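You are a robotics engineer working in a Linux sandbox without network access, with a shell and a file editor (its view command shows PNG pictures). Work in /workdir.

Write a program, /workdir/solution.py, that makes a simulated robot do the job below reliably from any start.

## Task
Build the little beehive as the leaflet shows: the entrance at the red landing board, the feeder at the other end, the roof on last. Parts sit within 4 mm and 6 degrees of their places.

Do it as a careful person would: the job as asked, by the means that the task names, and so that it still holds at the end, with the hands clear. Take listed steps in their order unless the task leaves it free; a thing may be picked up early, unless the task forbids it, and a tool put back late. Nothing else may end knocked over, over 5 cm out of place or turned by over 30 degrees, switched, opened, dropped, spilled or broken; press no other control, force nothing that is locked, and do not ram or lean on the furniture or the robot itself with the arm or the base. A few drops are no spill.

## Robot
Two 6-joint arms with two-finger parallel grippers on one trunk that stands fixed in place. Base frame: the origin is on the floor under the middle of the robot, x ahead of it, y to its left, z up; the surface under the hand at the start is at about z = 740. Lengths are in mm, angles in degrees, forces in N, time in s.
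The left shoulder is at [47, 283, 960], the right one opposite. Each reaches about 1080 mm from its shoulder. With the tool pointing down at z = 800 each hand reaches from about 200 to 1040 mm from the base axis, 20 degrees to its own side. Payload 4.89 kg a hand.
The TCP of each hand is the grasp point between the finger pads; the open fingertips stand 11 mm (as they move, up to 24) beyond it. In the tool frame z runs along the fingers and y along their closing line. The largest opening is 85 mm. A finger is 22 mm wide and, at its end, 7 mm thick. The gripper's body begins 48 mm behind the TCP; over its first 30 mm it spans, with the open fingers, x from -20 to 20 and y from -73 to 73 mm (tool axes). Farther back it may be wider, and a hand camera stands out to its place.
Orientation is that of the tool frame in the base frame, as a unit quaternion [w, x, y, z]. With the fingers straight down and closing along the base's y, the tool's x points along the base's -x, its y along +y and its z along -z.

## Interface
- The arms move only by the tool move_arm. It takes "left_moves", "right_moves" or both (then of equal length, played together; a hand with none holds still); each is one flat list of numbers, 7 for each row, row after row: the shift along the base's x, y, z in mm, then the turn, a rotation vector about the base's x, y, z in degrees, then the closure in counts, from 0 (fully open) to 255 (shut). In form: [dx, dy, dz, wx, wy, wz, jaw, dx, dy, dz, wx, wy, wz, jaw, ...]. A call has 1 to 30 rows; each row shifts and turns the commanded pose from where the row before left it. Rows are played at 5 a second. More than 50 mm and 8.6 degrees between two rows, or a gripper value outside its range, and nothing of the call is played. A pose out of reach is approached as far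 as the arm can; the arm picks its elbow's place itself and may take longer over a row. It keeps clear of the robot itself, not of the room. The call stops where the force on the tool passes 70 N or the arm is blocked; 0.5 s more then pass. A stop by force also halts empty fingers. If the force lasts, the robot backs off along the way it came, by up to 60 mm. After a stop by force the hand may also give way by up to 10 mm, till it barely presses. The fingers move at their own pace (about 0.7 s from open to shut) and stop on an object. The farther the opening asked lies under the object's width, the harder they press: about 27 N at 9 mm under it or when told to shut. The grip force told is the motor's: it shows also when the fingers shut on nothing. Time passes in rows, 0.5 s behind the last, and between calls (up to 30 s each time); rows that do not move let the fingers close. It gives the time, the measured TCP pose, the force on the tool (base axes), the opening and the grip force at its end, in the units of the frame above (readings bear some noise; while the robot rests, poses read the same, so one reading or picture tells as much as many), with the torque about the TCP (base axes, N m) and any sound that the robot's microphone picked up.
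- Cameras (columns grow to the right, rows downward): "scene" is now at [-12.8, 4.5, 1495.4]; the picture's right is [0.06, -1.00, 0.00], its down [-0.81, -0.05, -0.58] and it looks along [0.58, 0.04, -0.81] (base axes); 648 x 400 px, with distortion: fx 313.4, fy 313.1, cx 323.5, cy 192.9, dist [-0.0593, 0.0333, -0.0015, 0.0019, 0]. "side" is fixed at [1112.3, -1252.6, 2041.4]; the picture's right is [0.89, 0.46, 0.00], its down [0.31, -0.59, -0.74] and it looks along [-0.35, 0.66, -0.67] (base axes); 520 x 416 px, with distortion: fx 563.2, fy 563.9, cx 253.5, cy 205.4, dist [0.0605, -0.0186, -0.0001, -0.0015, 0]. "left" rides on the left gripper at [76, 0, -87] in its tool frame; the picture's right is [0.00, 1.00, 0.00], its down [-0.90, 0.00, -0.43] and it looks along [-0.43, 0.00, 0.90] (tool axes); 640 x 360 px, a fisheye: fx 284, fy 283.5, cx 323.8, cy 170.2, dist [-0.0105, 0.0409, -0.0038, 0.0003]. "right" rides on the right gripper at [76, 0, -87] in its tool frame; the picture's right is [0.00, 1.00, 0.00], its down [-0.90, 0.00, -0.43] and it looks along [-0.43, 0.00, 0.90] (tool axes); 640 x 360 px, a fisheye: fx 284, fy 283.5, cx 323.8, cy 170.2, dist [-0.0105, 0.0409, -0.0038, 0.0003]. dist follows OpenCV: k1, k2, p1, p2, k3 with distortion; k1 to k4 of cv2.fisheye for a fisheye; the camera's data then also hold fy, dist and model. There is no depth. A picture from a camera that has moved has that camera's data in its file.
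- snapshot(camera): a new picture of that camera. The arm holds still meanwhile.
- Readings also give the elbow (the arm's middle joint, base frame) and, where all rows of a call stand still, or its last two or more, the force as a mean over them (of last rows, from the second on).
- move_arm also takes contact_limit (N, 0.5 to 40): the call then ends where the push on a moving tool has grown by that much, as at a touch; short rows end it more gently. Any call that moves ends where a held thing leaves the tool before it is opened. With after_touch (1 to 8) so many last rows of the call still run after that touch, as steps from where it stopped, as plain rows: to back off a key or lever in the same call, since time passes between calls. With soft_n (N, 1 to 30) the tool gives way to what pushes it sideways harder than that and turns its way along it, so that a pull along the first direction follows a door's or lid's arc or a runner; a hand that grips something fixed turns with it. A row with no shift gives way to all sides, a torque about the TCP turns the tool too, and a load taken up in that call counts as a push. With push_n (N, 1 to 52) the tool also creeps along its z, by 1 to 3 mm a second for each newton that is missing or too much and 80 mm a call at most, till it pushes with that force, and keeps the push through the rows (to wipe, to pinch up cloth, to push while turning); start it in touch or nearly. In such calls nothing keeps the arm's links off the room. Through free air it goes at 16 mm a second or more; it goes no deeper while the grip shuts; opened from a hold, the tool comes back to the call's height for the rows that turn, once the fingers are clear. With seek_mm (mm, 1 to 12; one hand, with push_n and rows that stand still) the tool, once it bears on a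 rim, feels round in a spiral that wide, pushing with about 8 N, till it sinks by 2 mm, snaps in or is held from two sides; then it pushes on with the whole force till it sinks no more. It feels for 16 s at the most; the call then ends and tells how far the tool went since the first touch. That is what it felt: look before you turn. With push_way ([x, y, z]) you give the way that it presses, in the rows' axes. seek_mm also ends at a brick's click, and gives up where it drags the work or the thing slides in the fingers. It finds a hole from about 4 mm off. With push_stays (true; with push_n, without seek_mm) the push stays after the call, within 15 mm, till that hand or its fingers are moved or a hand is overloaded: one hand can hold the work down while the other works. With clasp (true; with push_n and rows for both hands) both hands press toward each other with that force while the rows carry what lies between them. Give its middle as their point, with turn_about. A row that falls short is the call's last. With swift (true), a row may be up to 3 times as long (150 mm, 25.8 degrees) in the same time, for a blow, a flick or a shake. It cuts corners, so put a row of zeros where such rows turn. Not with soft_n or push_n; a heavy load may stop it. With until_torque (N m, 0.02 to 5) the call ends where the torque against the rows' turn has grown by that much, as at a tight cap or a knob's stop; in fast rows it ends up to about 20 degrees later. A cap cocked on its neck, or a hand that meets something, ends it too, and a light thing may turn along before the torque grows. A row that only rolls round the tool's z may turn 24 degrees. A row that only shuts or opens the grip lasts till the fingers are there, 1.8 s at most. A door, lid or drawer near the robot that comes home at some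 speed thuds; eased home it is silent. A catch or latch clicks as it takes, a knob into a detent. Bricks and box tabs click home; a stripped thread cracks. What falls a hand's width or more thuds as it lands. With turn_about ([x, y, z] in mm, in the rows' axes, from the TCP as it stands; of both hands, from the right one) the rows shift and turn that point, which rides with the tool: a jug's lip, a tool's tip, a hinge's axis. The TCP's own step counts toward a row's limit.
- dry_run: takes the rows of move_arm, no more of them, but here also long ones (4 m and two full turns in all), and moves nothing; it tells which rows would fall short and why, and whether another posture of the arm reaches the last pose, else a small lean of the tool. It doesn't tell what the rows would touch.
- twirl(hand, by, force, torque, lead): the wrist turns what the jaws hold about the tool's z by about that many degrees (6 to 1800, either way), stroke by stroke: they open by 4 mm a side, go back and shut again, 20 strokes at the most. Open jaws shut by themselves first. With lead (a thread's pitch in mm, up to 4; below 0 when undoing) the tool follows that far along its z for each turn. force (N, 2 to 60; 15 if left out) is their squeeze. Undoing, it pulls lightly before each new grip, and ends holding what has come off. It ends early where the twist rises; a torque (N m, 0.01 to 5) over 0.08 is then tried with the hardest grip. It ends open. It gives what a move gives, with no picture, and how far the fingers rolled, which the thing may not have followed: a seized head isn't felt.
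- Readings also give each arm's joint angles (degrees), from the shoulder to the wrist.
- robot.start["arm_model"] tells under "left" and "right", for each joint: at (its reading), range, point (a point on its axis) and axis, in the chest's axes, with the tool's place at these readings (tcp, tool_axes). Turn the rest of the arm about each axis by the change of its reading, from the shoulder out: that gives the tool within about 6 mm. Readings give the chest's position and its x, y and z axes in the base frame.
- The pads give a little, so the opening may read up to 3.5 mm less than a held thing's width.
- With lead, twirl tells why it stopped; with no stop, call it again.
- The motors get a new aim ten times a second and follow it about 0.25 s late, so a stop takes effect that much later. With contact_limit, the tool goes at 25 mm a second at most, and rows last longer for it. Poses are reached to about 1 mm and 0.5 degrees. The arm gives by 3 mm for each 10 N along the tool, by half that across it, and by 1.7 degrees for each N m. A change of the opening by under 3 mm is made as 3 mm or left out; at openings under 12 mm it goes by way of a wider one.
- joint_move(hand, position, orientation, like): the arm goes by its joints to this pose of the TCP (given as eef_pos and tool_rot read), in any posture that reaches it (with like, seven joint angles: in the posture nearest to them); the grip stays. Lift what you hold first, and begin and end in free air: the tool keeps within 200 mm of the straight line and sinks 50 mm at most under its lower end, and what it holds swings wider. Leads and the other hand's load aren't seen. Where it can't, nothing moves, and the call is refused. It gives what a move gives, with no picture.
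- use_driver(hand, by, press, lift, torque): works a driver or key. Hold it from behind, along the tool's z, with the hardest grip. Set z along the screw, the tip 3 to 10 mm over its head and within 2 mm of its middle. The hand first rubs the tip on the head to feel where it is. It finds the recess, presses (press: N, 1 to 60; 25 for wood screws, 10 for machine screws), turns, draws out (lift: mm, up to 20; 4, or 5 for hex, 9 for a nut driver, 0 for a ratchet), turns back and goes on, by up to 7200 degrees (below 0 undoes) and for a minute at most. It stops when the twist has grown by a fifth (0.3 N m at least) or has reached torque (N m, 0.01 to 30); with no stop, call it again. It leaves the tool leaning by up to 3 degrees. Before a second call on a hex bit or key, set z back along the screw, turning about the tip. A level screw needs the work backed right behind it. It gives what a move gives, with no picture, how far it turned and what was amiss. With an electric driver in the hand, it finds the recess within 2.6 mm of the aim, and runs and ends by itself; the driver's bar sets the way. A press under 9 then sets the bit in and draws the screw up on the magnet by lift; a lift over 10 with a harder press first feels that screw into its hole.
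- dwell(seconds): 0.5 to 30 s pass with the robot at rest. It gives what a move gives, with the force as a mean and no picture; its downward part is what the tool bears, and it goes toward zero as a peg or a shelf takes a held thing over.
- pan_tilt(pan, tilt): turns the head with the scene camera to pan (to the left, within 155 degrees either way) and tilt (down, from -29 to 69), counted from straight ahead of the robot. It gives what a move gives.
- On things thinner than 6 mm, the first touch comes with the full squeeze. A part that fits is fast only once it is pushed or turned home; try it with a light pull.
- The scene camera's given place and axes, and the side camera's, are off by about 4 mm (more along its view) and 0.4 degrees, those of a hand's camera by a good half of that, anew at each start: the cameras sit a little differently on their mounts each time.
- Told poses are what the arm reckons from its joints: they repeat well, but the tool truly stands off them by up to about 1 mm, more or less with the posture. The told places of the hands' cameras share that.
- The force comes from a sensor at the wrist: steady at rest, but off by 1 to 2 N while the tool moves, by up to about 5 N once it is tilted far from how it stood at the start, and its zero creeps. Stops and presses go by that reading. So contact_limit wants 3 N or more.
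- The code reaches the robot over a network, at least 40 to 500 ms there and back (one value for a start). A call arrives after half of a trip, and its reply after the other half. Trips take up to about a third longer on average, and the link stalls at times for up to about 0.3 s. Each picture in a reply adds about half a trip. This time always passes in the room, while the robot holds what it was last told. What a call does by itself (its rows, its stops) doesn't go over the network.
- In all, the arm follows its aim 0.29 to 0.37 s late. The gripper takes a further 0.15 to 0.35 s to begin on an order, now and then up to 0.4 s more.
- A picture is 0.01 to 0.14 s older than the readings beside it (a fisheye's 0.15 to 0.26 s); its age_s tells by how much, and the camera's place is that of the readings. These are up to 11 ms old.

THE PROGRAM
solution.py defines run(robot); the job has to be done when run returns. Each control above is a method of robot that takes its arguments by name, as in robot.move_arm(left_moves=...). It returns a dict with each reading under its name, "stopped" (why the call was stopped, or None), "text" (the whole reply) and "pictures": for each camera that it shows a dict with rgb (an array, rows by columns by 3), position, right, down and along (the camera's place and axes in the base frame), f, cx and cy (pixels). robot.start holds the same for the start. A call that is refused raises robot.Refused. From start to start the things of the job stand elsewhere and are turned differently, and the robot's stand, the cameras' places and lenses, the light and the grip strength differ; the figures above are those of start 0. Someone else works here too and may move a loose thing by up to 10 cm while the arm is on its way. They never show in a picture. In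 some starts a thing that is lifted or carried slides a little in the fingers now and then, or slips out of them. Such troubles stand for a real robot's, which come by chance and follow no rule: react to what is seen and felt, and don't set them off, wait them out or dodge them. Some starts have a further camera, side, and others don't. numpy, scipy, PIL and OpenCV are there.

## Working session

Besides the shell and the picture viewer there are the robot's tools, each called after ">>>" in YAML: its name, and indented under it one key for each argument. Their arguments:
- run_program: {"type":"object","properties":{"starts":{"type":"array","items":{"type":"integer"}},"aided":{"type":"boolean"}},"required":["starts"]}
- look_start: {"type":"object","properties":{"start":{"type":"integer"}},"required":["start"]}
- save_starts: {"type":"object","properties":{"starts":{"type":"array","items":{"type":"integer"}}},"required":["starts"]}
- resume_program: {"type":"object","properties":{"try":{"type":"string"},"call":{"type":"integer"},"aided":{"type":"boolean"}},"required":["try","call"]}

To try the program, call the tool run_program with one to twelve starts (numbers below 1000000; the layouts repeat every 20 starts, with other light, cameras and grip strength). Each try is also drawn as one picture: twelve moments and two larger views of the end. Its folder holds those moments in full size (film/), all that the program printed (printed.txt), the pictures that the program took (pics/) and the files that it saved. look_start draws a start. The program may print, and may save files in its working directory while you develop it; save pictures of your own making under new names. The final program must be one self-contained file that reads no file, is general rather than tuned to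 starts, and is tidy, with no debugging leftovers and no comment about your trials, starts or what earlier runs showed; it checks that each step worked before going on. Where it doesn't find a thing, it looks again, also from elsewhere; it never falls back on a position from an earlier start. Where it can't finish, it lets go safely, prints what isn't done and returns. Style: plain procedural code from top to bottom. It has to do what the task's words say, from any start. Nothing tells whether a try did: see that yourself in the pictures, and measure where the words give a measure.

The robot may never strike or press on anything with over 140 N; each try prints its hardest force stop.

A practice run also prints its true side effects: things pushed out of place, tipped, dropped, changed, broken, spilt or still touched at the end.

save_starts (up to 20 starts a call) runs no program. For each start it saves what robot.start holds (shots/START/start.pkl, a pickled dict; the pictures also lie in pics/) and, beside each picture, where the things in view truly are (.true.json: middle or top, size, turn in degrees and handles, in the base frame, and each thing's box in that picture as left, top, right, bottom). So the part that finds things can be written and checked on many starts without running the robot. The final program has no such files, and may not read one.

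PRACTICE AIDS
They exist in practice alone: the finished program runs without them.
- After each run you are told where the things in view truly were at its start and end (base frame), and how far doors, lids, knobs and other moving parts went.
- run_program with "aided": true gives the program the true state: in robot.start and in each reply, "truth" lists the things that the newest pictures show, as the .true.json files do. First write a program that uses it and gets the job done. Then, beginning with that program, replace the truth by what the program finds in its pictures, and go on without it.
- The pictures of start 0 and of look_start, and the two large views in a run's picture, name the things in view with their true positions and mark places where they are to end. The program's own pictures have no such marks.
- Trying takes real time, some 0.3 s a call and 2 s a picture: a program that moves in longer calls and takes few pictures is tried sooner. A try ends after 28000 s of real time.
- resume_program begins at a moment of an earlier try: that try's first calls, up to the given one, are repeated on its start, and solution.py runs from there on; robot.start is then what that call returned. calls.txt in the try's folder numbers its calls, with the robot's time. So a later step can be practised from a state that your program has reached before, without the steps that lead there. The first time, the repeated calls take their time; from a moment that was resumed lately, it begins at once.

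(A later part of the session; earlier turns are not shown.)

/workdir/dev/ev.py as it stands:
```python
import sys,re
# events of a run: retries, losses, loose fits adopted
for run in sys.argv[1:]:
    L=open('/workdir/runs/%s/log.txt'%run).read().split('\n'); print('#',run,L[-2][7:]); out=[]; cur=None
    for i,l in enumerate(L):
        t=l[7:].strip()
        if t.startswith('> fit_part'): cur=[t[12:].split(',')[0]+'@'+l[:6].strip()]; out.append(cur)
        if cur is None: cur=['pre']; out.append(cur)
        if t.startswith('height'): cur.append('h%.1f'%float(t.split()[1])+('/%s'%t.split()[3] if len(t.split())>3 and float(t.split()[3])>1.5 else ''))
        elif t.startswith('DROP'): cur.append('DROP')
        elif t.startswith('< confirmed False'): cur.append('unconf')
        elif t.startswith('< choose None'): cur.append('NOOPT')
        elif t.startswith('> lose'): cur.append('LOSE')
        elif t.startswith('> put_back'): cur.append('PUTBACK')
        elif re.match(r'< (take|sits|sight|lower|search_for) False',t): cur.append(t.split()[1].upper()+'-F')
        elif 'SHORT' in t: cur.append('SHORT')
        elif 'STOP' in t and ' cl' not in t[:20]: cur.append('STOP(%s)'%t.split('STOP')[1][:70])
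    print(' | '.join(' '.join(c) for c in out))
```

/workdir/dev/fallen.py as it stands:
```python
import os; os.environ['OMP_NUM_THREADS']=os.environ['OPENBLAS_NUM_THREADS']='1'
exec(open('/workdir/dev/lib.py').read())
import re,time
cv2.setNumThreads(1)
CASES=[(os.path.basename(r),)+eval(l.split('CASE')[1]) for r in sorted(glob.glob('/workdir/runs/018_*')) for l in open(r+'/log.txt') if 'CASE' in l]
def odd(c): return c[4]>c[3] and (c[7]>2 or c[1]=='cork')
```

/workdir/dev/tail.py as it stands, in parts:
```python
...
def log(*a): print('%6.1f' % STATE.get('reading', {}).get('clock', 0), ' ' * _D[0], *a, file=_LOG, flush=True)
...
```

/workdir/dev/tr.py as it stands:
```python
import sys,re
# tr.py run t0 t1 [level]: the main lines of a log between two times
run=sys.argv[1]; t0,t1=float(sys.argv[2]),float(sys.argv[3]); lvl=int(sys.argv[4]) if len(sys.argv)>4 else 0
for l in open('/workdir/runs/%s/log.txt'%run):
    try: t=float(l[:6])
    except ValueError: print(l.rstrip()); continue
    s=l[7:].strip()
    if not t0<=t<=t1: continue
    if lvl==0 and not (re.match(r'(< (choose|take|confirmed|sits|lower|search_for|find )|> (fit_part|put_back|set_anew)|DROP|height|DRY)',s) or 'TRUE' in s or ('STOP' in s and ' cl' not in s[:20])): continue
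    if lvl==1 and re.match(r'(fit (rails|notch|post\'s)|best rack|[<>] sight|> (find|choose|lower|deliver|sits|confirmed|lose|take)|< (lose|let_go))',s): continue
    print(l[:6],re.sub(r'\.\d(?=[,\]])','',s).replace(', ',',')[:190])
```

```bash
cd /workdir; python dev/ev.py 025_20 025_23 025_27; cat dev/t61.py; cat dev/dv.py dev/dv2.py
```

```text
exec(open('/workdir/dev/t56.py').read().split('def one')[0])
def one(i):
    c=CASES[i]; hv=[loadn(c[0],n) for n in range(c[2],c[3])]; vs=[loadn(c[0],n) for n in range(c[3],c[4])]; fake(int(c[0].split('start')[1])); MOUNT.update(hv[0]['mount']); THINGS[:]=things_of(hv[0])
    hive=STATE['hive']=[t for t in THINGS if t['kind']=='floor'][0]; x,y=c[8][:2]; t=time.time(); kind=c[1]
    F=find(c[1],hv,((x-200,x+200),(y-200,y+200),table_height()),THINGS,4,True); s='%d %s %s tilt %s yaw %s (%.0fs) '%(i,c[0],c[1],c[7],c[6],time.time()-t)
    for k,p in enumerate(F):
        q=identify(kind,identify(kind,p['pose'],vs+hv[:1],THINGS,True)['pose'],vs+hv[:1],THINGS,True); s+='[%.2f>%.2f %s off %.0f lean %.0f yaw %.0f]'%(p['match'],q['match'],q['kind'][:5],np.linalg.norm(middle_of(q)-c[5]),lean_of(q['pose']),yaw_of(q['pose']))
        if np.linalg.norm(middle_of(q)-c[5])<8: break
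    return s
if __name__=='__main__':
    from multiprocessing import Pool
    ids=[int(a) for a in sys.argv[1:]]
    if not ids:
        for i,c in enumerate(CASES): print(i,c[0],c[1],c[7],odd(c),end=' | ')
    with Pool(2) as P:
        for s in P.imap(one,ids,1): print(s,flush=True)
import sys
exec(open('/workdir/dev/lib.py').read())
# dv.py run scale n... : each view with the things as the program knew them just after it
run=sys.argv[1]; sc=float(sys.argv[2]); ims=[]
for n in sys.argv[3:]:
    v=loadn(run,int(n)); MOUNT.update(v['mount']); th=things_of(v)
    ims.append(draw(v,[t for t in th if t['kind'] not in('table','rack') and t['hand'] in (None,v['camera'])],th,sc=sc,crop=False))
cv2.imwrite('/workdir/v/a.png',pack(ims,1930))
import sys
exec(open('/workdir/dev/lib.py').read())
# dv2.py scale run:n ... : raw views
ims=[]
for a in sys.argv[2:]:
    run,n=a.split(':'); v=loadn(run,int(n)); ims.append(draw(v,[],[],sc=float(sys.argv[1]),crop=False))
cv2.imwrite('/workdir/v/a.png',pack(ims,1930))Traceback (most recent call last):
  File "/workdir/dev/ev.py", line 4, in <module>
    L=open('/workdir/runs/%s/log.txt'%run).read().split('\n'); print('#',run,L[-2][7:]); out=[]; cur=None
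      ~~~~^^^^^^^^^^^^^^^^^^^^^^^^^^^^^^^^
FileNotFoundError: [Errno 2] No such file or directory: '/workdir/runs/025_20/log.txt'
```

```bash
cd /workdir; python dev/ev.py 025_start20 025_start23 025_start27; cat dev/t56.py; cat dev/lib.py
```

```text
# 025_start20  END real 7107 cpu 1817
pre NOOPT NOOPT | post@145.6 h6.3 h-0.5 | post@201.1 h5.8 h-0.3 | post@256.7 h6.0 h-0.4 | post@316.3 h6.8 h-0.2 | side wall@368.9 h10.4 h8.6 h100.4 h-0.9 | side wall@464.1 h99.7 h-0.7 | plain wall@517.2 h100.2 h-1.3 | entrance wall@575.6 h99.9 h0.3 | slide@631.0 NOOPT NOOPT NOOPT h22.5 h0.7 | feeder@709.3 DROP LOWER-F LOSE unconf unconf unconf unconf unconf unconf unconf unconf unconf unconf unconf unconf SEARCH_FOR-F unconf unconf unconf unconf unconf unconf unconf unconf SEARCH_FOR-F | frame@1612.3 h5.5 h5.5 | frame@1681.2 DROP LOWER-F LOSE h1.0 h0.7 | frame@1844.4 LOSE TAKE-F h1.5 h1.2 | frame@1988.9 h0.8 h0.7 | frame@2038.0 h1.4 h1.2 | crown board@2086.4 DROP LOWER-F LOSE h0.0 h-0.1 | cork@2249.6 LOSE TAKE-F h6.9 h1.1 | roof@2384.0 DROP LOWER-F LOSE h18.9 h0.3
# 025_start23  END real 5852 cpu 1627
pre NOOPT NOOPT NOOPT | post@84.4 h5.9 h-0.3 | post@159.6 h6.3 h0.4 | post@211.5 h6.2 h-0.9 | post@266.8 h5.5 h0.4 | side wall@314.1 h100.7 h-0.5 | side wall@368.9 h99.4 h-0.3 | plain wall@418.6 h99.9 h-1.2 | entrance wall@473.3 h100.3 h0.2 | slide@525.1 NOOPT NOOPT NOOPT h21.8 h0.9 | feeder@598.0 DROP LOWER-F LOSE h1.1 h0.4 | frame@766.1 h5.3 h5.3 | frame@810.3 STOP( row 5 (right hand): the held thing left the tool; the commanded pose ) DROP LOWER-F LOSE h5.9 h5.7 | frame@961.1 h0.9 h0.2 | frame@1007.2 LOSE TAKE-F h0.8 h-0.0 | frame@1145.4 h0.4 h-0.1 | crown board@1191.5 DROP LOWER-F LOSE SHORT h-0.4 h-0.4 | cork@1346.2 h1.9 h-0.2 | roof@1389.2 DROP LOWER-F LOSE SHORT h19.8 h0.3
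# 025_start27  END real 13054 cpu 7117
pre NOOPT NOOPT NOOPT | post@95.8 h5.7 h-0.4 | post@192.5 h13.8 h5.7 h-0.4 | post@258.5 h12.5 h12.6 h14.4 h7.3 h-1.1 | post@353.4 h5.6 h0.3 | side wall@409.1 h99.8 h-0.8 | side wall@491.4 h100.3 h-0.6 | plain wall@557.6 h99.6 h-0.9 | entrance wall@619.8 h99.7 h-0.3 | slide@679.5 NOOPT NOOPT NOOPT h31.0 h30.0 h29.8 h31.6 h31.4 SIGHT-F h22.3 h0.3 | feeder@819.9 STOP( row 6 (right hand): the held thing left the tool; the commanded pose ) DROP LOWER-F LOSE h1.2 h1.1 | frame@998.7 h5.0 h5.0 | frame@1053.7 DROP LOWER-F LOSE h5.4 h5.4 | frame@1224.4 LOSE TAKE-F h0.9 h0.9 | frame@1377.2 LOSE TAKE-F h1.1 h0.6 | frame@1531.5 LOSE TAKE-F h1.5 h1.3 | crown board@1685.0 DROP LOWER-F LOSE SHORT h0.2 h-0.3 | cork@1855.5 h3.0 h0.2 | roof@1905.3 DROP LOWER-F LOSE unconf LOSE TAKE-F LOSE TAKE-F LOSE TAKE-F LOSE TAKE-F LOSE TAKE-F LOSE TAKE-F LOSE TAKE-F LOSE TAKE-F
exec(open('/workdir/dev/fallen.py').read())
way_is_clear=lambda *a: True
take_over=lambda h: True
def natural(run,kind):
    L=open('/workdir/runs/%s/log.txt'%run).read().split('\n')
    dr=[i for i,l in enumerate(L) if 'DROP' in l or 'left the tool' in l]
    if run=='021_start63': dr=dr[:1]
    k=[i for i,l in enumerate(L) if '> search_for' in l and i>dr[-1]][0]
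    if run[:3]=='020': k=[i for i,l in enumerate(L) if '> search_for (side wall, ' in l and sum('LOOK' in m for m in L[i:i+24])>=7 and sum('LOOK' in m for m in L[i:])>7][-1]
    ns=[int(re.search(r'LOOK (\d+)',l)[1]) for l in L[k:] if 'LOOK' in l]; last=eval(L[k].split('search_for')[1].split(',',1)[1][:-1])
    v=loadn(run,ns[1]); tr=min([t for t in v['truth'] if kind.split()[0] in t['name']],key=lambda t:-t['tilt'])
    return (run,kind,ns[0],ns[3],ns[7],tr['centre'],tr['yaw'],tr['tilt'],last)
N0=len(CASES)
CASES+=[natural(*a) for a in (('022_start63','plain wall'),('021_start63','post'),('020_start11','side wall'),('020_start4','side wall'),('020_start6','side wall'),('020_start7','side wall'))]
def gdesc(o): return '%s hand-tilt %.0f>%.0f %s'%(o[0][0],180-lean_of(o[1]['pose']@o[2]['approach']),180-lean_of(o[3]@o[2]['pose']),'slant' if o[2]['swing'] else 'w%d'%o[2]['width'])
def one(i):
    c=CASES[i]; hv=[loadn(c[0],n) for n in range(c[2],c[3])]; vs=[loadn(c[0],n) for n in range(c[3],c[4])]; fake(int(c[0].split('start')[1])); MOUNT.update(hv[0]['mount']); THINGS[:]=things_of(hv[0])
    hive=STATE['hive']=[t for t in THINGS if t['kind']=='floor'][0]; x,y=c[8][:2]; t=time.time(); kind=c[1]
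    F=find(c[1],hv,((x-200,x+200),(y-200,y+200),table_height()),THINGS,4,True); s='%d %s %s tilt %s yaw %s (%.0fs) '%(i,c[0],c[1],c[7],c[6],time.time()-t)
    for k,p in enumerate(F):
        q=identify(p['kind'],p['pose'],vs+hv[:1],THINGS,True); s+='[%.2f>%.2f %s off %.0f lean %.0f yaw %.0f]'%(p['match'],q['match'],q['kind'][:5],np.linalg.norm(middle_of(q)-c[5]),lean_of(q['pose']),yaw_of(q['pose']))
        if np.linalg.norm(middle_of(q)-c[5])<8: break
    else: return s
    if i<N0 and kind in('plain wall','entrance wall'): THINGS[:]=[t for t in THINGS if t['kind'] not in ('side wall','plain wall')]
    THINGS.append(q); t=time.time(); pickle.dump((c,THINGS),open('/tmp/case%d.pkl'%i,'wb'))
    seat=[s_ for k,s_ in STEPS if k==kind][-1]
    for rnd in range(4):
        o=choose([q],grips_of(kind),hive,[seat@turn(z=y) for y in FITS[kind][1]],[t for t in THINGS if t['kind']!=kind])
        if o: s+=' | DIRECT '+gdesc(o); break
        for base,seats,entry in stopovers(kind):
            others=[t for t in all_but(q) if t is not base and 'rack' not in t['kind']]
            seats=[x for x in seats if clearance(base['pose']@x,q['model']['boxes'],others,(0,0,200))>3]
            o=choose([q],rough_grips(kind),base,seats,all_but(q))
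            if o: break
        if not o: s+=' | STUCK'; break
        s+=' | '+gdesc(o)+' lean %.0f'%lean_of(o[3]); q['pose']=base['pose']@o[3]
    return s+' %.0fs'%(time.time()-t)
if __name__=='__main__':
    from multiprocessing import Pool
    ids=[int(a) for a in sys.argv[1:]] or [0,8,15,45,19,10,11,17,27,34,54,61]+list(range(N0,len(CASES)))
    for s in Pool().imap(one,ids,1): print(s,flush=True)
import glob, pickle, sys
for _f in sorted(glob.glob('/workdir/src/*.py')):
    exec(compile(open(_f).read(), _f, 'exec'))
def qpose(st, h):
    q = st[h+'_tool_rot']; T = shift(*st[h+'_eef_pos']); T[:3, :3] = Rotation.from_quat([q[1], q[2], q[3], q[0]]).as_matrix(); return T
def loadv(f, h=None):
    d = pickle.load(open(f, 'rb')); st = d['state']
    if h is None: h = min(('left', 'right'), key=lambda h: np.linalg.norm(np.array(st[h+'_eef_pos'])-d['pic']['position']))
    v = make_view(h, d['pic'], st[h+'_eef_pos'], st[h+'_grip_width']); v['raw'] = d['pic']['rgb']; v['name'] = f.split('/')[-1][:-4]; v['state'] = st
    return v
def draw(view, things, others=(), sc=3, crop=True, gamma=0.8):
    raw = view.get('raw', (view['rgb']*255).astype(np.uint8))
    im = cv2.resize((255*(raw[:, :, ::-1]/255.)**gamma).astype(np.uint8), None, fx=sc, fy=sc, interpolation=cv2.INTER_CUBIC)
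    allp = []
    for t in things:
        for s in gather([view], t, list(things)+list(others), 4):
            miss, trust = pull(s, np.zeros(len(s['local'])), 0.8)
            for p, tr in zip(s['pixels'], trust):
                q = (p+.5)*sc-.5; allp.append(q)
                cv2.circle(im, (int(q[0]*16), int(q[1]*16)), 16, (255, 255, 0) if tr > .25 else (255, 0, 255), -1, cv2.LINE_AA, 4)
    if crop and allp:
        a = np.maximum(np.min(allp, 0)-25, 0).astype(int); b = (np.max(allp, 0)+25).astype(int)
        im = im[a[1]:b[1], a[0]:b[0]]
    im = im[::-1, ::-1].copy() if view['fisheye'] else im.copy()
    cv2.putText(im, view.get('name', ''), (3, 14), 0, .5, (0, 255, 255), 1)
    return im
def pack(ims, W=1900):
    rows = [[]]
    for i in ims:
        if i.shape[1] > W: i = i[:, :W-2]
        if sum(k.shape[1]+2 for k in rows[-1])+i.shape[1]+2 > W: rows.append([])
        rows[-1].append(i)
    out = []
    for l in rows:
        if not l: continue
        H = max(i.shape[0] for i in l); r = np.hstack([cv2.copyMakeBorder(i, 0, H-i.shape[0]+2, 0, 2, 0) for i in l]); out.append(r)
    W = max(r.shape[1] for r in out)
    return np.vstack([cv2.copyMakeBorder(r, 0, 0, 0, W-r.shape[1], 0) for r in out])
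def ortho(view, pose, ra, rb, sc=4, grid=10, gamma=.7):
    s = np.arange(ra[0], ra[1], 1/sc); t = np.arange(rb[1], rb[0], -1/sc)
    P = np.stack(np.broadcast_arrays(s[None, :], t[:, None], 0.), -1)
    uv = project(view, apply(pose, P)).astype(np.float32)
    raw = view.get('raw', (view['rgb']*255).astype(np.uint8))
    im = cv2.remap((255*(raw[:, :, ::-1]/255.)**gamma).astype(np.uint8), uv[..., 0], uv[..., 1], cv2.INTER_CUBIC)
    ov = im.copy()
    for v in np.arange(np.ceil(ra[0]/grid)*grid, ra[1], grid):
        x = int(round((v-ra[0])*sc)); cv2.line(ov, (x, 0), (x, im.shape[0]), (255, 255, 0), 1)
    for v in np.arange(np.ceil(rb[0]/grid)*grid, rb[1], grid):
        y = int(round((rb[1]-v)*sc)); cv2.line(ov, (0, y), (im.shape[1], y), (255, 255, 0), 1)
    im = cv2.addWeighted(im, .78, ov, .22, 0)
    lab = grid*max(1, int(np.ceil(36/(grid*sc))))
    for v in np.arange(np.ceil(ra[0]/lab)*lab, ra[1], lab): cv2.putText(im, '%d' % v, (int((v-ra[0])*sc)-8, 10), 0, .35, (0, 255, 255), 1)
    for v in np.arange(np.ceil(rb[0]/lab)*lab, rb[1], lab): cv2.putText(im, '%d' % v, (0, int((rb[1]-v)*sc)+4), 0, .35, (0, 255, 255), 1)
    return im
def fmt(T): return np.round(np.r_[T[:3, 3], Rotation.from_matrix(T[:3, :3]).as_euler('xyz', degrees=True)], 2).tolist()
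np.set_printoptions(suppress=True, precision=2, linewidth=170)
def dimfit(builder, dims, groups, free, its=4, others=()):
    """groups: (views, pose, hand, spread); builder(dims) -> model; fits the dims named in free"""
    things = [dict(kind='x', model=builder(dims), pose=g[1], hand=g[2]) for g in groups]
    for it in range(its):
        m0 = builder(dims); 
        for t in things: t['model'] = m0
        dE = []
        for k in free:
            d = dict(dims); d[k] += 1e-4; e = builder(d)['edges']
            if e.shape != m0['edges'].shape:
                d[k] -= 2e-4; e = builder(d)['edges']; dE.append(-(e[:, :3]-m0['edges'][:, :3])/1e-4)
            else: dE.append((e[:, :3]-m0['edges'][:, :3])/1e-4)
        terms = []; n = len(free)+6*len(things)
        for i, (t, g) in enumerate(zip(things, groups)):
            if it == 0: fit(t, g[0], g[3], list(things)+list(others))
            for s in gather(g[0], t, list(things)+list(others), 6):
                J = np.zeros((len(s['local']), n)); J[:, len(free)+6*i:len(free)+6*i+6] = offset_slopes(s, np.eye(4))
                for j, de in enumerate(dE):
                    s2 = dict(s); s2['local'] = s['local']+.05*de[np.linalg.norm(m0['edges'][None, :, :3]-s['local'][:, None], axis=2).argmin(1)]
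                    J[:, j] = edge_offsets(s2, pose_in(s['view'], t), eye_of(s['view']))/.05
                terms.append((s, J))
        sp = np.r_[np.full(len(free), 3.), np.ravel([np.maximum(g[3], 1e-3) for g in groups])]; x = np.zeros(n)
        for _ in range(8):
            A, b = np.diag(sp**-2), -x/sp**2
            for s, J in terms:
                miss, tr = pull(s, J@x, [2.5, 1.5, 1, 1, 1, 1, 1, 1][it]); A = A+(J.T*tr)@J; b = b+(J.T*tr)@miss
            x = x+np.linalg.solve(A, b)
        for j, k in enumerate(free): dims[k] += x[j]
        for i, t in enumerate(things): t['pose'] = t['pose']@nudge(x[len(free)+6*i:len(free)+6*i+6])
    sd = np.sqrt(np.diag(np.linalg.inv(A)))*.5
    print({k: '%.2f+-%.2f' % (dims[k], sd[j]) for j, k in enumerate(free)})
    m0 = builder(dims)
    for t in things: t['model'] = m0; print('  pose', fmt(t['pose']))
    return things
OFF={0:(0,0),5:(0,0),16:(0,0),19:(0,0),1:(0,-50),18:(0,-50),2:(-50,-100),7:(-50,-100),17:(-50,-100),3:(-100,0),8:(-100,0),12:(-100,0),4:(100,0),9:(100,0),10:(100,0),14:(100,0),15:(100,0),6:(-50,0),11:(-100,100),13:(-100,100)}
_GR=[None]
def set_gains(run):
    if _GR[0]==run: return
    _GR[0]=run; old=dict(MOUNT)
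    try:
        ref=loadn(run,19); MOUNT.update(ref['mount']); vs=[loadn(run,n) for n in range(1,19)]
        for h in HANDS: balance_colours([v for v in vs if v['camera']==h],things_of(ref)[0])
    except FileNotFoundError: pass
    MOUNT.update(old)
def loadn(run, n):
    d = pickle.load(open('/workdir/runs/%s/view%03d.pkl' % (run, n), 'rb')); v = dict(d['view'])
    set_gains(run)
    v['raw'] = cv2.imdecode(d['png'], 1); rgb = cv2.GaussianBlur(v['raw'].astype(np.float32) / 255, (0, 0), 0.7)
    v.update(rgb=rgb, lab=cv2.cvtColor(rgb, cv2.COLOR_RGB2Lab) * np.float32([1, 1.3, 1.3]), name='%s:%d' % (run, n), mount=d['mount'], things=d['things'], clock=d['clock'], truth=d.get('truth'))
    return v
def ray(v, px):
    px = vec(639-px[0], 359-px[1]); from scipy.optimize import least_squares
    r = least_squares(lambda a: to_pixels(v, vec(a[0], a[1], 1))-px, [0.01, 0.01]).x
    E = eye_of(v); return E[:3, 3], unit(E[:3, :3]@vec(*r, 1))
def onz(v, px, z=740):
    o, d = ray(v, px); return o+d*(z-o[2])/d[2]
def tri(*obs):
    A = np.zeros((3, 3)); b = np.zeros(3)
    for v, px in obs:
        o, d = ray(v, px); M = np.eye(3)-np.outer(d, d); A += M; b += M@o
    return np.linalg.solve(A, b)
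def things_of(v):
    return [dict(t, model=t.get('model', MODELS.get(t['kind']))) for t in v['things']]
class FakeRobot: pass
def fake(start):
    r = FakeRobot(); r.start = pickle.load(open('/workdir/shots/%d/start.pkl' % (start % 20), 'rb')); g = dict(GAINS); begin(r); GAINS.update(g); return r
def topmap(things, centre, half=220, sc=2, extra=()):
    im = np.full((int(2*half*sc),)*2+(3,), 255, np.uint8)
    def px(P): return np.c_[(half-(P[:, 1]-centre[1]))*sc, (half-(P[:, 0]-centre[0]))*sc].astype(np.int32)
    cols = {'slide': (0, 0, 255), 'feeder': (0, 160, 0), 'leaflet': (128, 128, 128), 'side wall': (255, 0, 0), 'floor': (0, 120, 200)}
    for pose, boxes, c in [(t['pose'], t['model']['boxes'], cols.get(t['kind'], (60, 80, 100))) for t in things if t['kind'] != 'table' and not t['hand']]+[(p, b, (255, 0, 255)) for p, b in extra]:
        for b in boxes: cv2.polylines(im, [cv2.convexHull(px(apply(pose, corners_of(b[None]))))], True, c, 1, cv2.LINE_AA)
    return im
def why(pose, opening, obstacles):
    b = hand_boxes(opening)
    return [(t['kind'], round(g, 1), round(g2, 1)) for t in obstacles for g, g2 in [(clearance(pose, b, [t], -45*pose[:3, 2]), clearance(pose, b, [t], (0, 0, 200)))] if min(g, g2) < 5]
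_things_of = things_of
def things_of(v):
    th = _things_of(v); hive = [t for t in th if t['kind'] == 'floor']
    for t in th:
        if t['kind'] == 'rack' and 'holds' not in t:
            n = np.ptp(t['model']['boxes'][0, 0]); y = t['pose'][1, 3] - hive[0]['pose'][1, 3]
            t['holds'] = 'side wall' if n > 200 else 'frame' if n < 100 else 'plain wall' if y > 310 else 'entrance wall'
            t['model'] = shape([], plain=KINDS[t['holds']][3])
    return th
```

```bash
cd /workdir; python dev/tr.py 025_start23 1007 1050 1 | head -40; echo; python dev/tr.py 025_start27 1224 1270 1 | head -30; echo;  python dev/tr.py 025_start20 2249 2290 1 | head -30
```

```text
1007.2 . 384 r 4  [435,28,921] err [-0,0,0] [-0,0,-0] F [1,-0,-1] [0.04,0.19,-0.04] w 85.1 0.0
1007.2 LOOK 107 right
1007.2 best floor  1 d [-0,-0,-0,-0,-0,0] sup 0.56
1007.2 best floor  1 d [-0,-0,-0,-0,-0,0] sup 0.56
1007.2 best frame  1 d [0,0,0,-0,0,0] sup 0.77
1007.2 best frame  6 d [0,-0,4,0,-0,-0] sup 0.74
1007.2 < sits True frame[435,28,781,-0,-0,-0]m0.77
1007.2 < deliver True
1007.2 < fit_part True
1007.2 > fit_part (frame,[18,0,17,0,0,90])
1007.2 < choose (right,frame[502,-333,753,-0,0,-0]m0.66,grip[-0,0,98,180,0,180],[18,0,17,0,0,90])
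1007.2 > measure_hive (right)
1007.2 < measure_hive None
1012.8 . 387 r 15  [501,-332,896] err [-0,0,-0] [0,-0,-0] F [1,0,-0] [-0.05,0.25,-0.01] w 85.1 0.0
1012.8 > grasp (right,frame[502,-333,753,-0,0,-0]m0.66,grip[-0,0,98,180,0,180])
1012.8 LOOK 108 right
1012.8 fit frame  d [-1.26,1.19,0,-0,-0.01,-0.01] sup 0.14 n 70 [501,-331,753,-0,0,-0]
1012.8 < grasp False frame[501,-331,753,-0,0,-0]m0.11
1012.8 > search_for (frame,[501,-331,753,-0,0,-0])
1018.1 . 389 r 21  [500,-331,1059] err [-0,0,0] [0,-0,0] F [2,0,-1] [-0.11,0.36,-0.03] w 85.1 0.0
1018.1 LOOK 109 right
1022.3 . 391 r 16  [500,-331,1059] err [-0,0,0] [0,0,0] F [1,0,-0] [-0.05,0.18,-0.01] w 85.1 0.0
1022.3 LOOK 110 right
1026.5 . 393 r 16  [500,-331,1059] err [-0,0,-0] [0,-0,0] F [1,1,-1] [-0.14,0,-0.02] w 85.1 0.0
1026.5 LOOK 111 right
1026.5 < find (frame[494,-253,754,4,-0,0]m0.69,frame[502,-296,754,0,-0,-0]m0.68,frame[502,-296,754,0,-0,-0]m0.68,frame[499,-253,753,3,-0,0]m0.58)

1224.4 . 425 r 4  [486,-35,936] err [0,-0,-0] [-0,0,0] F [0,0,0] [-0.09,0.06,0.04] w 85.1 0.0
1224.4 LOOK 124 right
1224.4 best floor  1 d [0,0,-0,-0,-0,0] sup 0.52
1224.4 best floor  1 d [0,0,-0,-0,-0,0] sup 0.52
1224.4 best frame  1 d [0,-0,0,0,0,0] sup 0.70
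1224.4 best frame  6 d [-0,-0,4,0,0,0] sup 0.78
1224.4 < sits True frame[487,-35,781,-0,-0,-0]m0.70
1224.4 < deliver True
1224.4 < fit_part True
1224.4 > fit_part (frame,[-18,0,17,0,0,90])
1224.4 < choose (right,frame[552,-397,752,-0,-0,-0]m0.57,grip[-0,0,98,180,0,180],[-18,0,17,0,0,90])
1224.4 > measure_hive (right)
1224.4 < measure_hive None
1230.8 . 428 r 15  [551,-396,895] err [-0,-0,-0] [-0,0,0] F [0,0,0] [-0.03,0.03,0.05] w 85.1 0.0
1230.8 > grasp (right,frame[552,-397,752,-0,-0,-0]m0.57,grip[-0,0,98,180,0,180])
1230.8 LOOK 125 right
1230.8 fit frame  d [-3.43,-0.04,0,0,-0.01,0.74] sup 0.13 n 70 [548,-397,752,-0,-0,0]
1230.8 < grasp False frame[548,-397,752,-0,-0,0]m0.09
1230.8 > search_for (frame,[548,-397,752,-0,-0,0])
1236.9 . 430 r 21  [548,-396,1059] err [-0,0,0] [0,0,-0] F [0,0,0] [-0.08,0,0.05] w 85.1 0.0
1236.9 LOOK 126 right
1241.8 . 432 r 16  [548,-396,1058] err [-0,0,0] [0,0,-0] F [-0,0,0] [-0.02,-0.06,0.06] w 85.1 0.0
1241.8 LOOK 127 right
1246.8 . 434 r 16  [548,-396,1058] err [-0,0,0] [0,0,0] F [0,0,0] [-0.06,0,0.06] w 85.1 0.0
1246.8 LOOK 128 right
1246.8 < find (frame[552,-475,754,-4,-0,0]m0.72,frame[552,-432,754,0,-0,-0]m0.63,frame[516,-239,764,-0,-0,-173]m0.61,frame[501,-252,781,-0,10,11]m0.41)

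2249.6 . 746 r 4  [534,62,949] err [0,0,-0] [-0,-0,-0] F [-0,0,-0] [0,-0.12,-0.02] w 85.2 0.0
2249.6 LOOK 251 right
2249.6 best floor  1 d [-0,0,-0,0,-0,-0] sup 0.64
2249.6 best floor  1 d [0,0,0,-0,-0,-0] sup 0.55
2249.6 best crown board  1 d [-0,-0,-0,0,0,0] sup 0.51
2249.6 best crown board  6 d [0,-0,3,-0,-1,0] sup 0.32
2249.6 < sits True crown board[535,10,873,-0,0,-89]m0.51
2249.6 < deliver True
2249.6 < fit_part True
2249.6 > fit_part (cork,[0,0,109,0,0,0])
2249.6 < choose (right,cork[344,-165,739,-0,-0,0]m0.57,grip[-0,0,34,180,0,180],[0,0,109,0,0,90])
2249.6 > measure_hive (right)
2249.6 < measure_hive None
2256.4 . 749 r 17  [344,-165,819] err [0,-0,0] [-0,0,0] F [-0,0,0] [-0.02,-0,-0.01] w 85.2 0.0
2256.4 > grasp (right,cork[344,-165,739,-0,-0,0]m0.57,grip[-0,0,34,180,0,180])
2256.4 LOOK 252 right
2256.4 fit cork  d [-0.31,0.42,-0,-0,-0,-0] sup 0.01 n 65 [344,-165,739,-0,-0,0]
2256.4 < grasp False cork[344,-165,739,-0,-0,0]m0.01
2256.4 > search_for (cork,[344,-165,739,-0,-0,0])
2262.5 . 751 r 23  [425,-164,1060] err [-0,0,0] [0,0,-0] F [-0,0,-0] [-0.01,-0.07,-0.02] w 85.2 0.0
2262.5 LOOK 253 right
2267.0 . 753 r 16  [424,-164,1059] err [-0,0,-0] [-0,-0,0] F [-0,0,0] [-0.01,-0,-0.01] w 85.2 0.0
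2267.0 LOOK 254 right
2271.6 . 755 r 16  [425,-164,1059] err [-0,0,-0] [-0,-0,-0] F [-1,0,0] [0,-0.14,-0.01] w 85.2 0.0
2271.6 LOOK 255 right
2271.6 < find (cork[318,-159,739,3,-2,109]m0.60,cork[318,-159,742,-4,1,-90]m0.57,cork[464,-41,782,96,-0,-89]m0.38,cork[456,0,927,110,-0,-90]m0.38)
```

```bash
cd /workdir; python dev/tr.py 025_start27 1905 2300 0 | head -60
```

```text
1905.3 < sits True cork[485,-89,872,0,-0,179]m0.40
1905.3 > fit_part (roof,[0,0,103,0,0,0])
1912.1 < choose (left,roof[370,240,739,0,0,-84]m0.51,grip[-0,0,63,180,0,180],[0,0,103,0,0,180])
1948.1 < take True roof[-0,0,63,180,0,180]m0.53
1948.1 DROP roof 17 35
1958.0 LOOK 193 left TRUE grooved post off [-14,-33,-141] yaw 80.0 tilt 0
1958.0 < lower False
1973.9 < find (roof[339,53,825,82,0,-90]m0.32)
2021.9 < confirmed False post rack[320,-176,756,0,0,-90]m0.40
2062.8 < find (roof[414,266,766,-0,-3,15]m0.44)
2120.9 < confirmed True roof[414,266,766,-0,-3,14]m0.38
2120.9 < search_for True
2120.9 < choose (left,roof[414,266,766,-0,-3,14]m0.38,grip[-0,0,63,180,0,180],[0,0,103,0,0,180])
2179.4 < find (roof[414,266,766,1,3,-165]m0.46)
2236.3 < confirmed True roof[414,266,766,1,3,-165]m0.36
2236.3 < search_for True
2236.3 < take False roof[414,266,765,-0,-3,15]m0.41
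2236.3 < choose (left,roof[414,266,766,1,3,-165]m0.36,grip[0,-0,63,180,0,-0],[0,0,103,0,0,0])
2296.7 < find (roof[414,266,766,1,3,-165]m0.46)
```

```bash
cd /workdir; python dev/tr.py 025_start23 760 1100 0 | cut -c1-200; grep "< find (frame" runs/025_start23/log.txt | head -1 | cut -c1-400;  python dev/tr.py 025_start27 2120 2180 1 | head -20
```

```text
 766.1 < sits True feeder[435,101,779,-0,0,0]m0.73
 766.1 > fit_part (frame,[90,0,17,0,0,90])
 766.1 < choose (right,frame[502,-405,752,0,-0,179]m0.60,grip[0,-0,105,180,0,-0],[90,0,17,0,0,-90])
 783.8 < take True frame[0,0,105,180,0,-0]m0.72
 788.2 LOOK 83 right TRUE comb frame off [-0,0,0] yaw 90.3 tilt 0
 795.1 LOOK 84 right TRUE comb frame off [-0,0,-0] yaw 89.9 tilt 0
 801.2 LOOK 85 right TRUE comb frame off [-0,-0,0] yaw 90.4 tilt 0
 801.2 height 5.32 lean 0.2
 803.7 height 5.32 lean 0.3
 803.7 < lower True
 810.3 < sits True frame[435,-79,781,0,-0,179]m0.75
 810.3 > fit_part (frame,[-54,0,17,0,0,90])
 810.3 < choose (right,frame[502,-260,753,0,-0,0]m0.64,grip[-0,0,105,180,0,180],[-54,0,17,0,0,90])
 825.8 . 321 r 6  [497,-260,883] err [0,0,-0] [0,0,-0] F [0,0,-0] [-0.12,0.09,-0.03] w 0.0 34.0 STOP row 5 (right hand): the held thing left the tool; the commanded pose is now the measured one
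 825.8 < take True frame[0,0,105,180,0,180]m0.75
 825.8 DROP frame 0 18
 830.7 LOOK 88 right TRUE comb frame off [-3,0,-110] yaw -89.2 tilt 0
 830.7 < lower False
 844.7 < find (frame[502,-338,754,-3,-0,0]m0.78,frame[502,-338,754,-3,-0,-0]m0.77,frame[493,-264,755,-2,0,0]m0.67,frame[493,-266,755,-3,0,0]m0.66)
 898.6 < confirmed True frame[502,-332,754,0,-0,-0]m0.65
 898.6 < search_for True
 898.6 < choose (right,frame[502,-332,754,0,-0,-0]m0.65,grip[-0,0,105,180,0,180],[-54,0,17,0,0,90])
 933.9 < take True frame[0,0,106,180,0,180]m0.76
 938.6 LOOK 99 right TRUE comb frame off [-0,0,-0] yaw -90.5 tilt 0
 945.5 LOOK 100 right TRUE comb frame off [0,-0,-0] yaw -89.9 tilt 1
 951.9 LOOK 101 right TRUE comb frame off [0,-0,-0] yaw -90.5 tilt 1
 951.9 height 5.90 lean 0.2
 954.6 height 5.70 lean 0.5
 954.6 < lower True
 961.1 < sits True frame[435,64,781,-0,0,-0]m0.77
 961.1 > fit_part (frame,[-18,0,17,0,0,90])
 961.1 < choose (right,frame[502,-369,753,-0,0,-0]m0.65,grip[-0,0,98,180,0,180],[-18,0,17,0,0,90])
 978.1 < take True frame[0,0,98,180,0,180]m0.78
 982.8 LOOK 104 right TRUE comb frame off [-0,0,-0] yaw -89.5 tilt 0
 989.7 LOOK 105 right TRUE comb frame off [-0,-0,0] yaw -90.0 tilt 0
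 996.7 LOOK 106 right TRUE comb frame off [-0,0,0] yaw -89.5 tilt 1
 996.7 height 0.93 lean 0.6
1000.1 height 0.23 lean 0.1
1000.1 < lower True
1007.2 < sits True frame[435,28,781,-0,-0,-0]m0.77
1007.2 > fit_part (frame,[18,0,17,0,0,90])
1007.2 < choose (right,frame[502,-333,753,-0,0,-0]m0.66,grip[-0,0,98,180,0,180],[18,0,17,0,0,90])
1026.5 < find (frame[494,-253,754,4,-0,0]m0.69,frame[502,-296,754,0,-0,-0]m0.68,frame[502,-296,754,0,-0,-0]m0.68,frame[499,-253,753,3,-0,0]m0.58)
1080.3 < confirmed True frame[494,-260,753,-0,-0,0]m0.65
1080.3 < search_for True
1080.3 < take False frame[501,-331,753,-0,0,-0]m0.11
1080.3 < choose (right,frame[494,-260,753,-0,-0,0]m0.65,grip[-0,0,98,180,0,180],[18,0,17,0,0,90])
  84.4   < find (frame[502.1, -297.0, 753.2, -0.1, -0.0, -0.1]m0.66, frame[502.2, -333.1, 753.2, -0.1, 0.0, -0.1]m0.66, frame[502.2, -369.3, 753.1, -0.1, 0.1, -0.3]m0.65, frame[502.0, -260.4, 753.5, 0.1, -0.1, 0.0]m0.64, frame[502.1, -405.8, 752.7, 0.2, -0.1, 179.7]m0.60)
2120.9 . 684 l 19  [446,301,927] err [-0,0,0] [0,-0,-0] F [-0,0,-0] [-0.06,0,0.03] w 85.1 0.0
2120.9 LOOK 211 left
2120.9 fit roof  d [-0.14,0.11,-0,-0.03,0,-0.08] sup 0.38 n 1135 [414,266,766,-0,-3,14]
2120.9 fit roof  d [0,0,-0,0,-0,0] sup 0.38 n 1135 [414,266,766,-0,-3,14]
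2120.9 < confirmed True roof[414,266,766,-0,-3,14]m0.38
2120.9 < search_for True
2120.9 < deliver False
2120.9 < choose (left,roof[414,266,766,-0,-3,14]m0.38,grip[-0,0,63,180,0,180],[0,0,103,0,0,180])
2120.9 > measure_hive (left)
2130.1 . 687 l 30  [476,-10,987] err [-0,0,0] [-0,-0,0] F [0,0,-0] [-0.01,0.03,0.01] w 85.1 0.0
2133.1 . 688 l 10  [485,-88,987] err [0,0,0] [0,0,-0] F [0,0,-0] [-0.05,0,0] w 85.1 0.0
2133.1 LOOK 212 left
2140.9 . 690 l 30  [485,-88,987] err [0,0,0] [0,0,0] F [0,0,-0] [-0.05,0.05,0.02] w 85.1 0.0
2140.9 LOOK 213 left
2140.9 best floor  1 d [0,-0,0,0,0,-0] sup 0.48
2140.9 best floor  1 d [0,-0,0,0,0,-0] sup 0.48
2140.9 fit floor  d [0,-0,0.01,0,0,-0.01] sup 0.48 n 718 [484,-89,763,-0,-0,-90]
2140.9 < measure_hive None
2149.2 . 692 l 24  [407,267,874] err [-0,0,0] [0,-0,-0] F [0,0,-0] [-0.03,0.01,0.02] w 85.1 0.0
2149.2 > grasp (left,roof[414,266,766,-0,-3,14]m0.38,grip[-0,0,63,180,0,180])
```

```bash
cd /workdir; python dev/tr.py 025_start27 990 1540 0 | cut -c1-200; grep "< find (frame" runs/025_start27/log.txt | head -1 | cut -c1-400
```

```text
 991.7 height 1.09 lean 0.1
 991.7 < lower True
 998.7 < sits True feeder[485,0,778,0,0,-180]m0.64
 998.7 > fit_part (frame,[90,0,17,0,0,90])
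 998.7 < choose (right,frame[552,-505,752,0,-0,179]m0.58,grip[0,-0,105,180,0,-0],[90,0,17,0,0,-90])
1022.9 < take True frame[-0,0,105,180,0,-0]m0.63
1027.6 LOOK 105 right TRUE comb frame off [-0,0,1] yaw 90.2 tilt 1
1035.3 LOOK 106 right TRUE comb frame off [-0,0,0] yaw 90.4 tilt 1
1042.7 LOOK 107 right TRUE comb frame off [-0,0,1] yaw 89.9 tilt 0
1042.7 height 5.02 lean 0.4
1046.1 height 5.03 lean 0.5
1046.1 < lower True
1053.7 < sits True frame[486,-178,780,0,-0,180]m0.70
1053.7 > fit_part (frame,[-54,0,17,0,0,90])
1053.7 < choose (right,frame[552,-360,752,0,-0,-0]m0.54,grip[-0,0,105,180,0,180],[-54,0,17,0,0,90])
1072.8 < take True frame[0,0,105,180,0,180]m0.66
1072.8 DROP frame 7 18
1080.7 LOOK 110 right TRUE comb frame off [-33,17,-129] yaw -90.2 tilt 0
1080.7 < lower False
1096.2 < find (frame[552,-400,754,-2,-0,0]m0.62,frame[551,-398,754,-1,-0,0]m0.62,frame[516,-241,764,-1,0,6]m0.62,frame[545,-384,760,3,3,-2]m0.48)
1153.4 < confirmed True frame[552,-396,753,0,-0,-0]m0.54
1153.4 < search_for True
1153.4 < choose (right,frame[552,-396,753,0,-0,-0]m0.54,grip[-0,0,105,180,0,180],[-54,0,17,0,0,90])
1193.6 < take True frame[0,0,105,180,0,180]m0.68
1198.5 LOOK 121 right TRUE comb frame off [-0,0,0] yaw -89.9 tilt 0
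1206.1 LOOK 122 right TRUE comb frame off [-0,-0,0] yaw -89.8 tilt 0
1213.4 LOOK 123 right TRUE comb frame off [-0,-0,0] yaw -89.8 tilt 0
1213.4 height 5.38 lean 0.4
1216.8 height 5.38 lean 0.3
1216.8 < lower True
1224.4 < sits True frame[487,-35,781,-0,-0,-0]m0.70
1224.4 > fit_part (frame,[-18,0,17,0,0,90])
1224.4 < choose (right,frame[552,-397,752,-0,-0,-0]m0.57,grip[-0,0,98,180,0,180],[-18,0,17,0,0,90])
1246.8 < find (frame[552,-475,754,-4,-0,0]m0.72,frame[552,-432,754,0,-0,-0]m0.63,frame[516,-239,764,-0,-0,-173]m0.61,frame[501,-252,781,-0,10,11]m0.41)
1303.7 < confirmed True frame[552,-468,753,0,-0,-0]m0.62
1303.7 < search_for True
1303.7 < take False frame[548,-397,752,-0,-0,0]m0.09
1303.7 < choose (right,frame[552,-468,753,0,-0,-0]m0.62,grip[-0,0,98,180,0,180],[-18,0,17,0,0,90])
1344.2 < take True frame[0,0,98,180,0,180]m0.68
1349.1 LOOK 136 right TRUE comb frame off [-0,-0,0] yaw -89.7 tilt 0
1356.9 LOOK 137 right TRUE comb frame off [-0,-0,0] yaw -89.4 tilt 0
1365.5 LOOK 138 right TRUE comb frame off [-0,-0,0] yaw -90.1 tilt 0
1365.5 height 0.87 lean 0.2
1370.0 height 0.87 lean 0.1
1370.0 < lower True
1377.2 < sits True frame[486,-70,780,-0,0,-0]m0.69
1377.2 > fit_part (frame,[18,0,17,0,0,90])
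1377.2 < choose (right,frame[552,-468,752,-0,-0,-0]m0.57,grip[-0,0,98,180,0,180],[18,0,17,0,0,90])
1400.0 < find (frame[551,-431,754,1,0,-0]m0.63,frame[551,-431,754,1,0,-0]m0.63,frame[499,-276,798,4,-9,-165]m0.37,frame[392,-358,755,5,16,172]m0.36)
1457.0 < confirmed True frame[552,-432,753,0,0,-0]m0.59
1457.0 < search_for True
1457.0 < take False frame[551,-468,752,-0,-0,0]m0.07
1457.0 < choose (right,frame[552,-432,753,0,0,-0]m0.59,grip[-0,0,98,180,0,180],[18,0,17,0,0,90])
1498.5 < take True frame[-0,0,98,180,0,180]m0.72
1503.2 LOOK 151 right TRUE comb frame off [-0,0,0] yaw -89.7 tilt 0
1510.9 LOOK 152 right TRUE comb frame off [0,-0,0] yaw -90.0 tilt 0
1519.4 LOOK 153 right TRUE comb frame off [-0,-0,0] yaw -89.6 tilt 0
1519.4 height 1.07 lean 0.2
1523.5 height 0.57 lean 0.2
1523.5 < lower True
1531.5 < sits True frame[486,-107,781,-0,0,-0]m0.69
1531.5 > fit_part (frame,[54,0,17,0,0,90])
1531.5 < choose (right,frame[552,-433,752,-0,-0,-0]m0.56,grip[-0,0,98,180,0,180],[54,0,17,0,0,90])
  95.8   < find (frame[552.2, -505.7, 752.0, 0.3, -0.0, 179.8]m0.58, frame[552.3, -397.1, 752.4, -0.1, -0.1, -0.1]m0.57, frame[552.0, -468.9, 752.8, -0.2, -0.0, -0.1]m0.57, frame[552.4, -433.1, 752.6, -0.1, -0.1, -0.0]m0.56, frame[552.3, -360.4, 752.7, 0.0, -0.1, -0.0]m0.54)
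```

```bash
cd /workdir; python - <<'E'
import glob,os,time
for r in (20,23,24,27,31,33):
    fs=sorted(glob.glob('runs/025_start%d/view*.pkl'%r)); t=[os.path.getmtime(f) for f in fs]
    if not t: print(r,'none'); continue
    g=sorted([(round(b-a),i+2) for i,(a,b) in enumerate(zip(t,t[1:]))])[::-1][:5]
    L=open('runs/025_start%d/log.txt'%r).read().split('\n')
    print(r,len(fs),time.ctime(t[0]),time.ctime(t[-1]),time.ctime(os.path.getmtime('runs/025_start%d/log.txt'%r)),g); print('   ',[l[:90] for l in L[-3:]])
E
python dev/ev.py 025_start24 025_start31 025_start33; tail -5 runs/025_start24/printed.txt
```

```text
20 284 Fri Jan  1 08:07:00 2027 Fri Jan  1 10:05:06 2027 Fri Jan  1 10:05:12 2027 [(1045, 200), (880, 215), (852, 241), (344, 274), (242, 172)]
    ['2584.3  < park True', '2584.3  END real 7107 cpu 1817', '']
23 164 Fri Jan  1 08:06:19 2027 Fri Jan  1 09:43:25 2027 Fri Jan  1 09:43:33 2027 [(1228, 155), (1003, 133), (795, 112), (593, 92), (144, 19)]
    ['1574.8  < park True', '1574.8  END real 5852 cpu 1627', '']
24 133 Fri Jan  1 08:06:18 2027 Fri Jan  1 08:51:17 2027 Fri Jan  1 09:49:24 2027 [(720, 110), (146, 19), (106, 24), (77, 87), (47, 36)]
    ['1286.5      > confirmed (frame, frame[701.7, -333.1, 753.2, -0.4, 0.0, -0.1]m0.59, (view, ', '1286.5       > park (left)', '']
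27 291 Fri Jan  1 08:06:09 2027 Fri Jan  1 11:43:23 2027 Fri Jan  1 11:43:28 2027 [(1654, 208), (1037, 114), (1024, 129), (894, 159), (868, 144)]
    ['3057.9  < park True', '3057.9  END real 13054 cpu 7117', '']
31 139 Fri Jan  1 08:06:53 2027 Fri Jan  1 08:58:38 2027 Fri Jan  1 09:54:33 2027 [(812, 118), (236, 106), (172, 90), (135, 19), (106, 82)]
    ['1215.6      > confirmed (frame, frame[501.9, -236.7, 753.0, -1.9, -0.3, 0.0]m0.55, (view, ', '1215.6       > park (left)', '']
33 176 Fri Jan  1 08:06:19 2027 Fri Jan  1 09:46:48 2027 Fri Jan  1 10:18:08 2027 [(1257, 165), (1061, 105), (1021, 143), (142, 19), (111, 79)]
    ['1743.1      < find ()', '1743.1      > park (right)', '']
# 025_start24       > park (left)
pre NOOPT NOOPT NOOPT | post@90.9 STOP( row 16 (left hand): the held thing left the tool; the commanded pose ) LOWER-F LOSE NOOPT h6.2 h-0.5 | post@372.6 h5.9 h-0.2 | post@423.0 h5.9 h-0.4 | post@477.9 h6.5 h1.0 | side wall@530.4 h99.6 h-1.2 | side wall@591.2 h100.1 h-1.1 | plain wall@650.9 h100.0 h-1.3 | entrance wall@704.8 h100.1 h0.6 | slide@759.6 NOOPT NOOPT NOOPT h21.9 h1.1 | feeder@835.7 DROP LOWER-F LOSE h0.5 h0.1 | frame@1003.1 h5.7 h5.5 | frame@1072.1 DROP LOWER-F LOSE unconf unconf unconf unconf
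# 025_start31       > park (left)
pre NOOPT NOOPT | post@133.7 h5.8 h-0.5 | post@183.5 h5.9 h-0.1 | post@233.8 h6.3 h-0.5 | post@284.0 h5.7 h0.4 | side wall@335.1 h9.3 h3.0 h99.9 h-1.3 | side wall@427.3 h100.1 h-1.1 | plain wall@477.2 h99.5 h-1.9 | entrance wall@529.5 h100.9 h0.4 | slide@579.5 NOOPT NOOPT NOOPT h21.9 h1.1 | feeder@631.8 DROP LOWER-F LOSE SEARCH_FOR-F SEARCH_FOR-F | frame@923.6 h5.8 h5.9 | frame@1013.5 DROP LOWER-F LOSE unconf unconf unconf unconf
# 025_start33      > park (right)
pre NOOPT NOOPT NOOPT | post@88.5 h6.2 h-0.2 | post@165.3 h6.7 h0.3 | post@219.1 h5.6 h-0.5 | post@273.1 h6.0 h-0.1 | side wall@327.4 h99.6 h-1.2 | side wall@380.0 h99.5 h-0.7 | plain wall@435.6 h100.1 h-2.0 | entrance wall@488.6 h100.3 h0.0 | slide@542.1 NOOPT NOOPT NOOPT h32.7 h22.4 h1.3 | feeder@603.2 DROP LOWER-F LOSE NOOPT SHORT h1.1 h0.1 | frame@925.0 h4.9 h4.9 | frame@969.2 DROP LOWER-F LOSE NOOPT h5.5 h5.5 | frame@1206.7 h0.6 h0.2 | frame@1276.9 h1.0 h0.3 | frame@1325.3 h0.5 h-0.3 | crown board@1372.8 DROP LOWER-F LOSE SHORT h-0.3 h-0.3 | cork@1532.3 h4.9 h0.5 | roof@1580.0 DROP LOWER-F LOSE unconf
solution.py:1786: UserWarning: Gimbal lock detected. Setting third angle to zero since it is not possible to uniquely determine all angles.
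  if isinstance(x, (list, tuple)): return '(' + ', '.join(_short(i) for i in x[:6]) + ')'
solution.py:1796: UserWarning: Gimbal lock detected. Setting third angle to zero since it is not possible to uniquely determine all angles.
  log('<', name, _short(r), *([_short(a[name != 'sits'] if name != 'confirmed' else THINGS[-1])] if name in ('sits', 'take', 'confirmed', 'grasp') else []))
```

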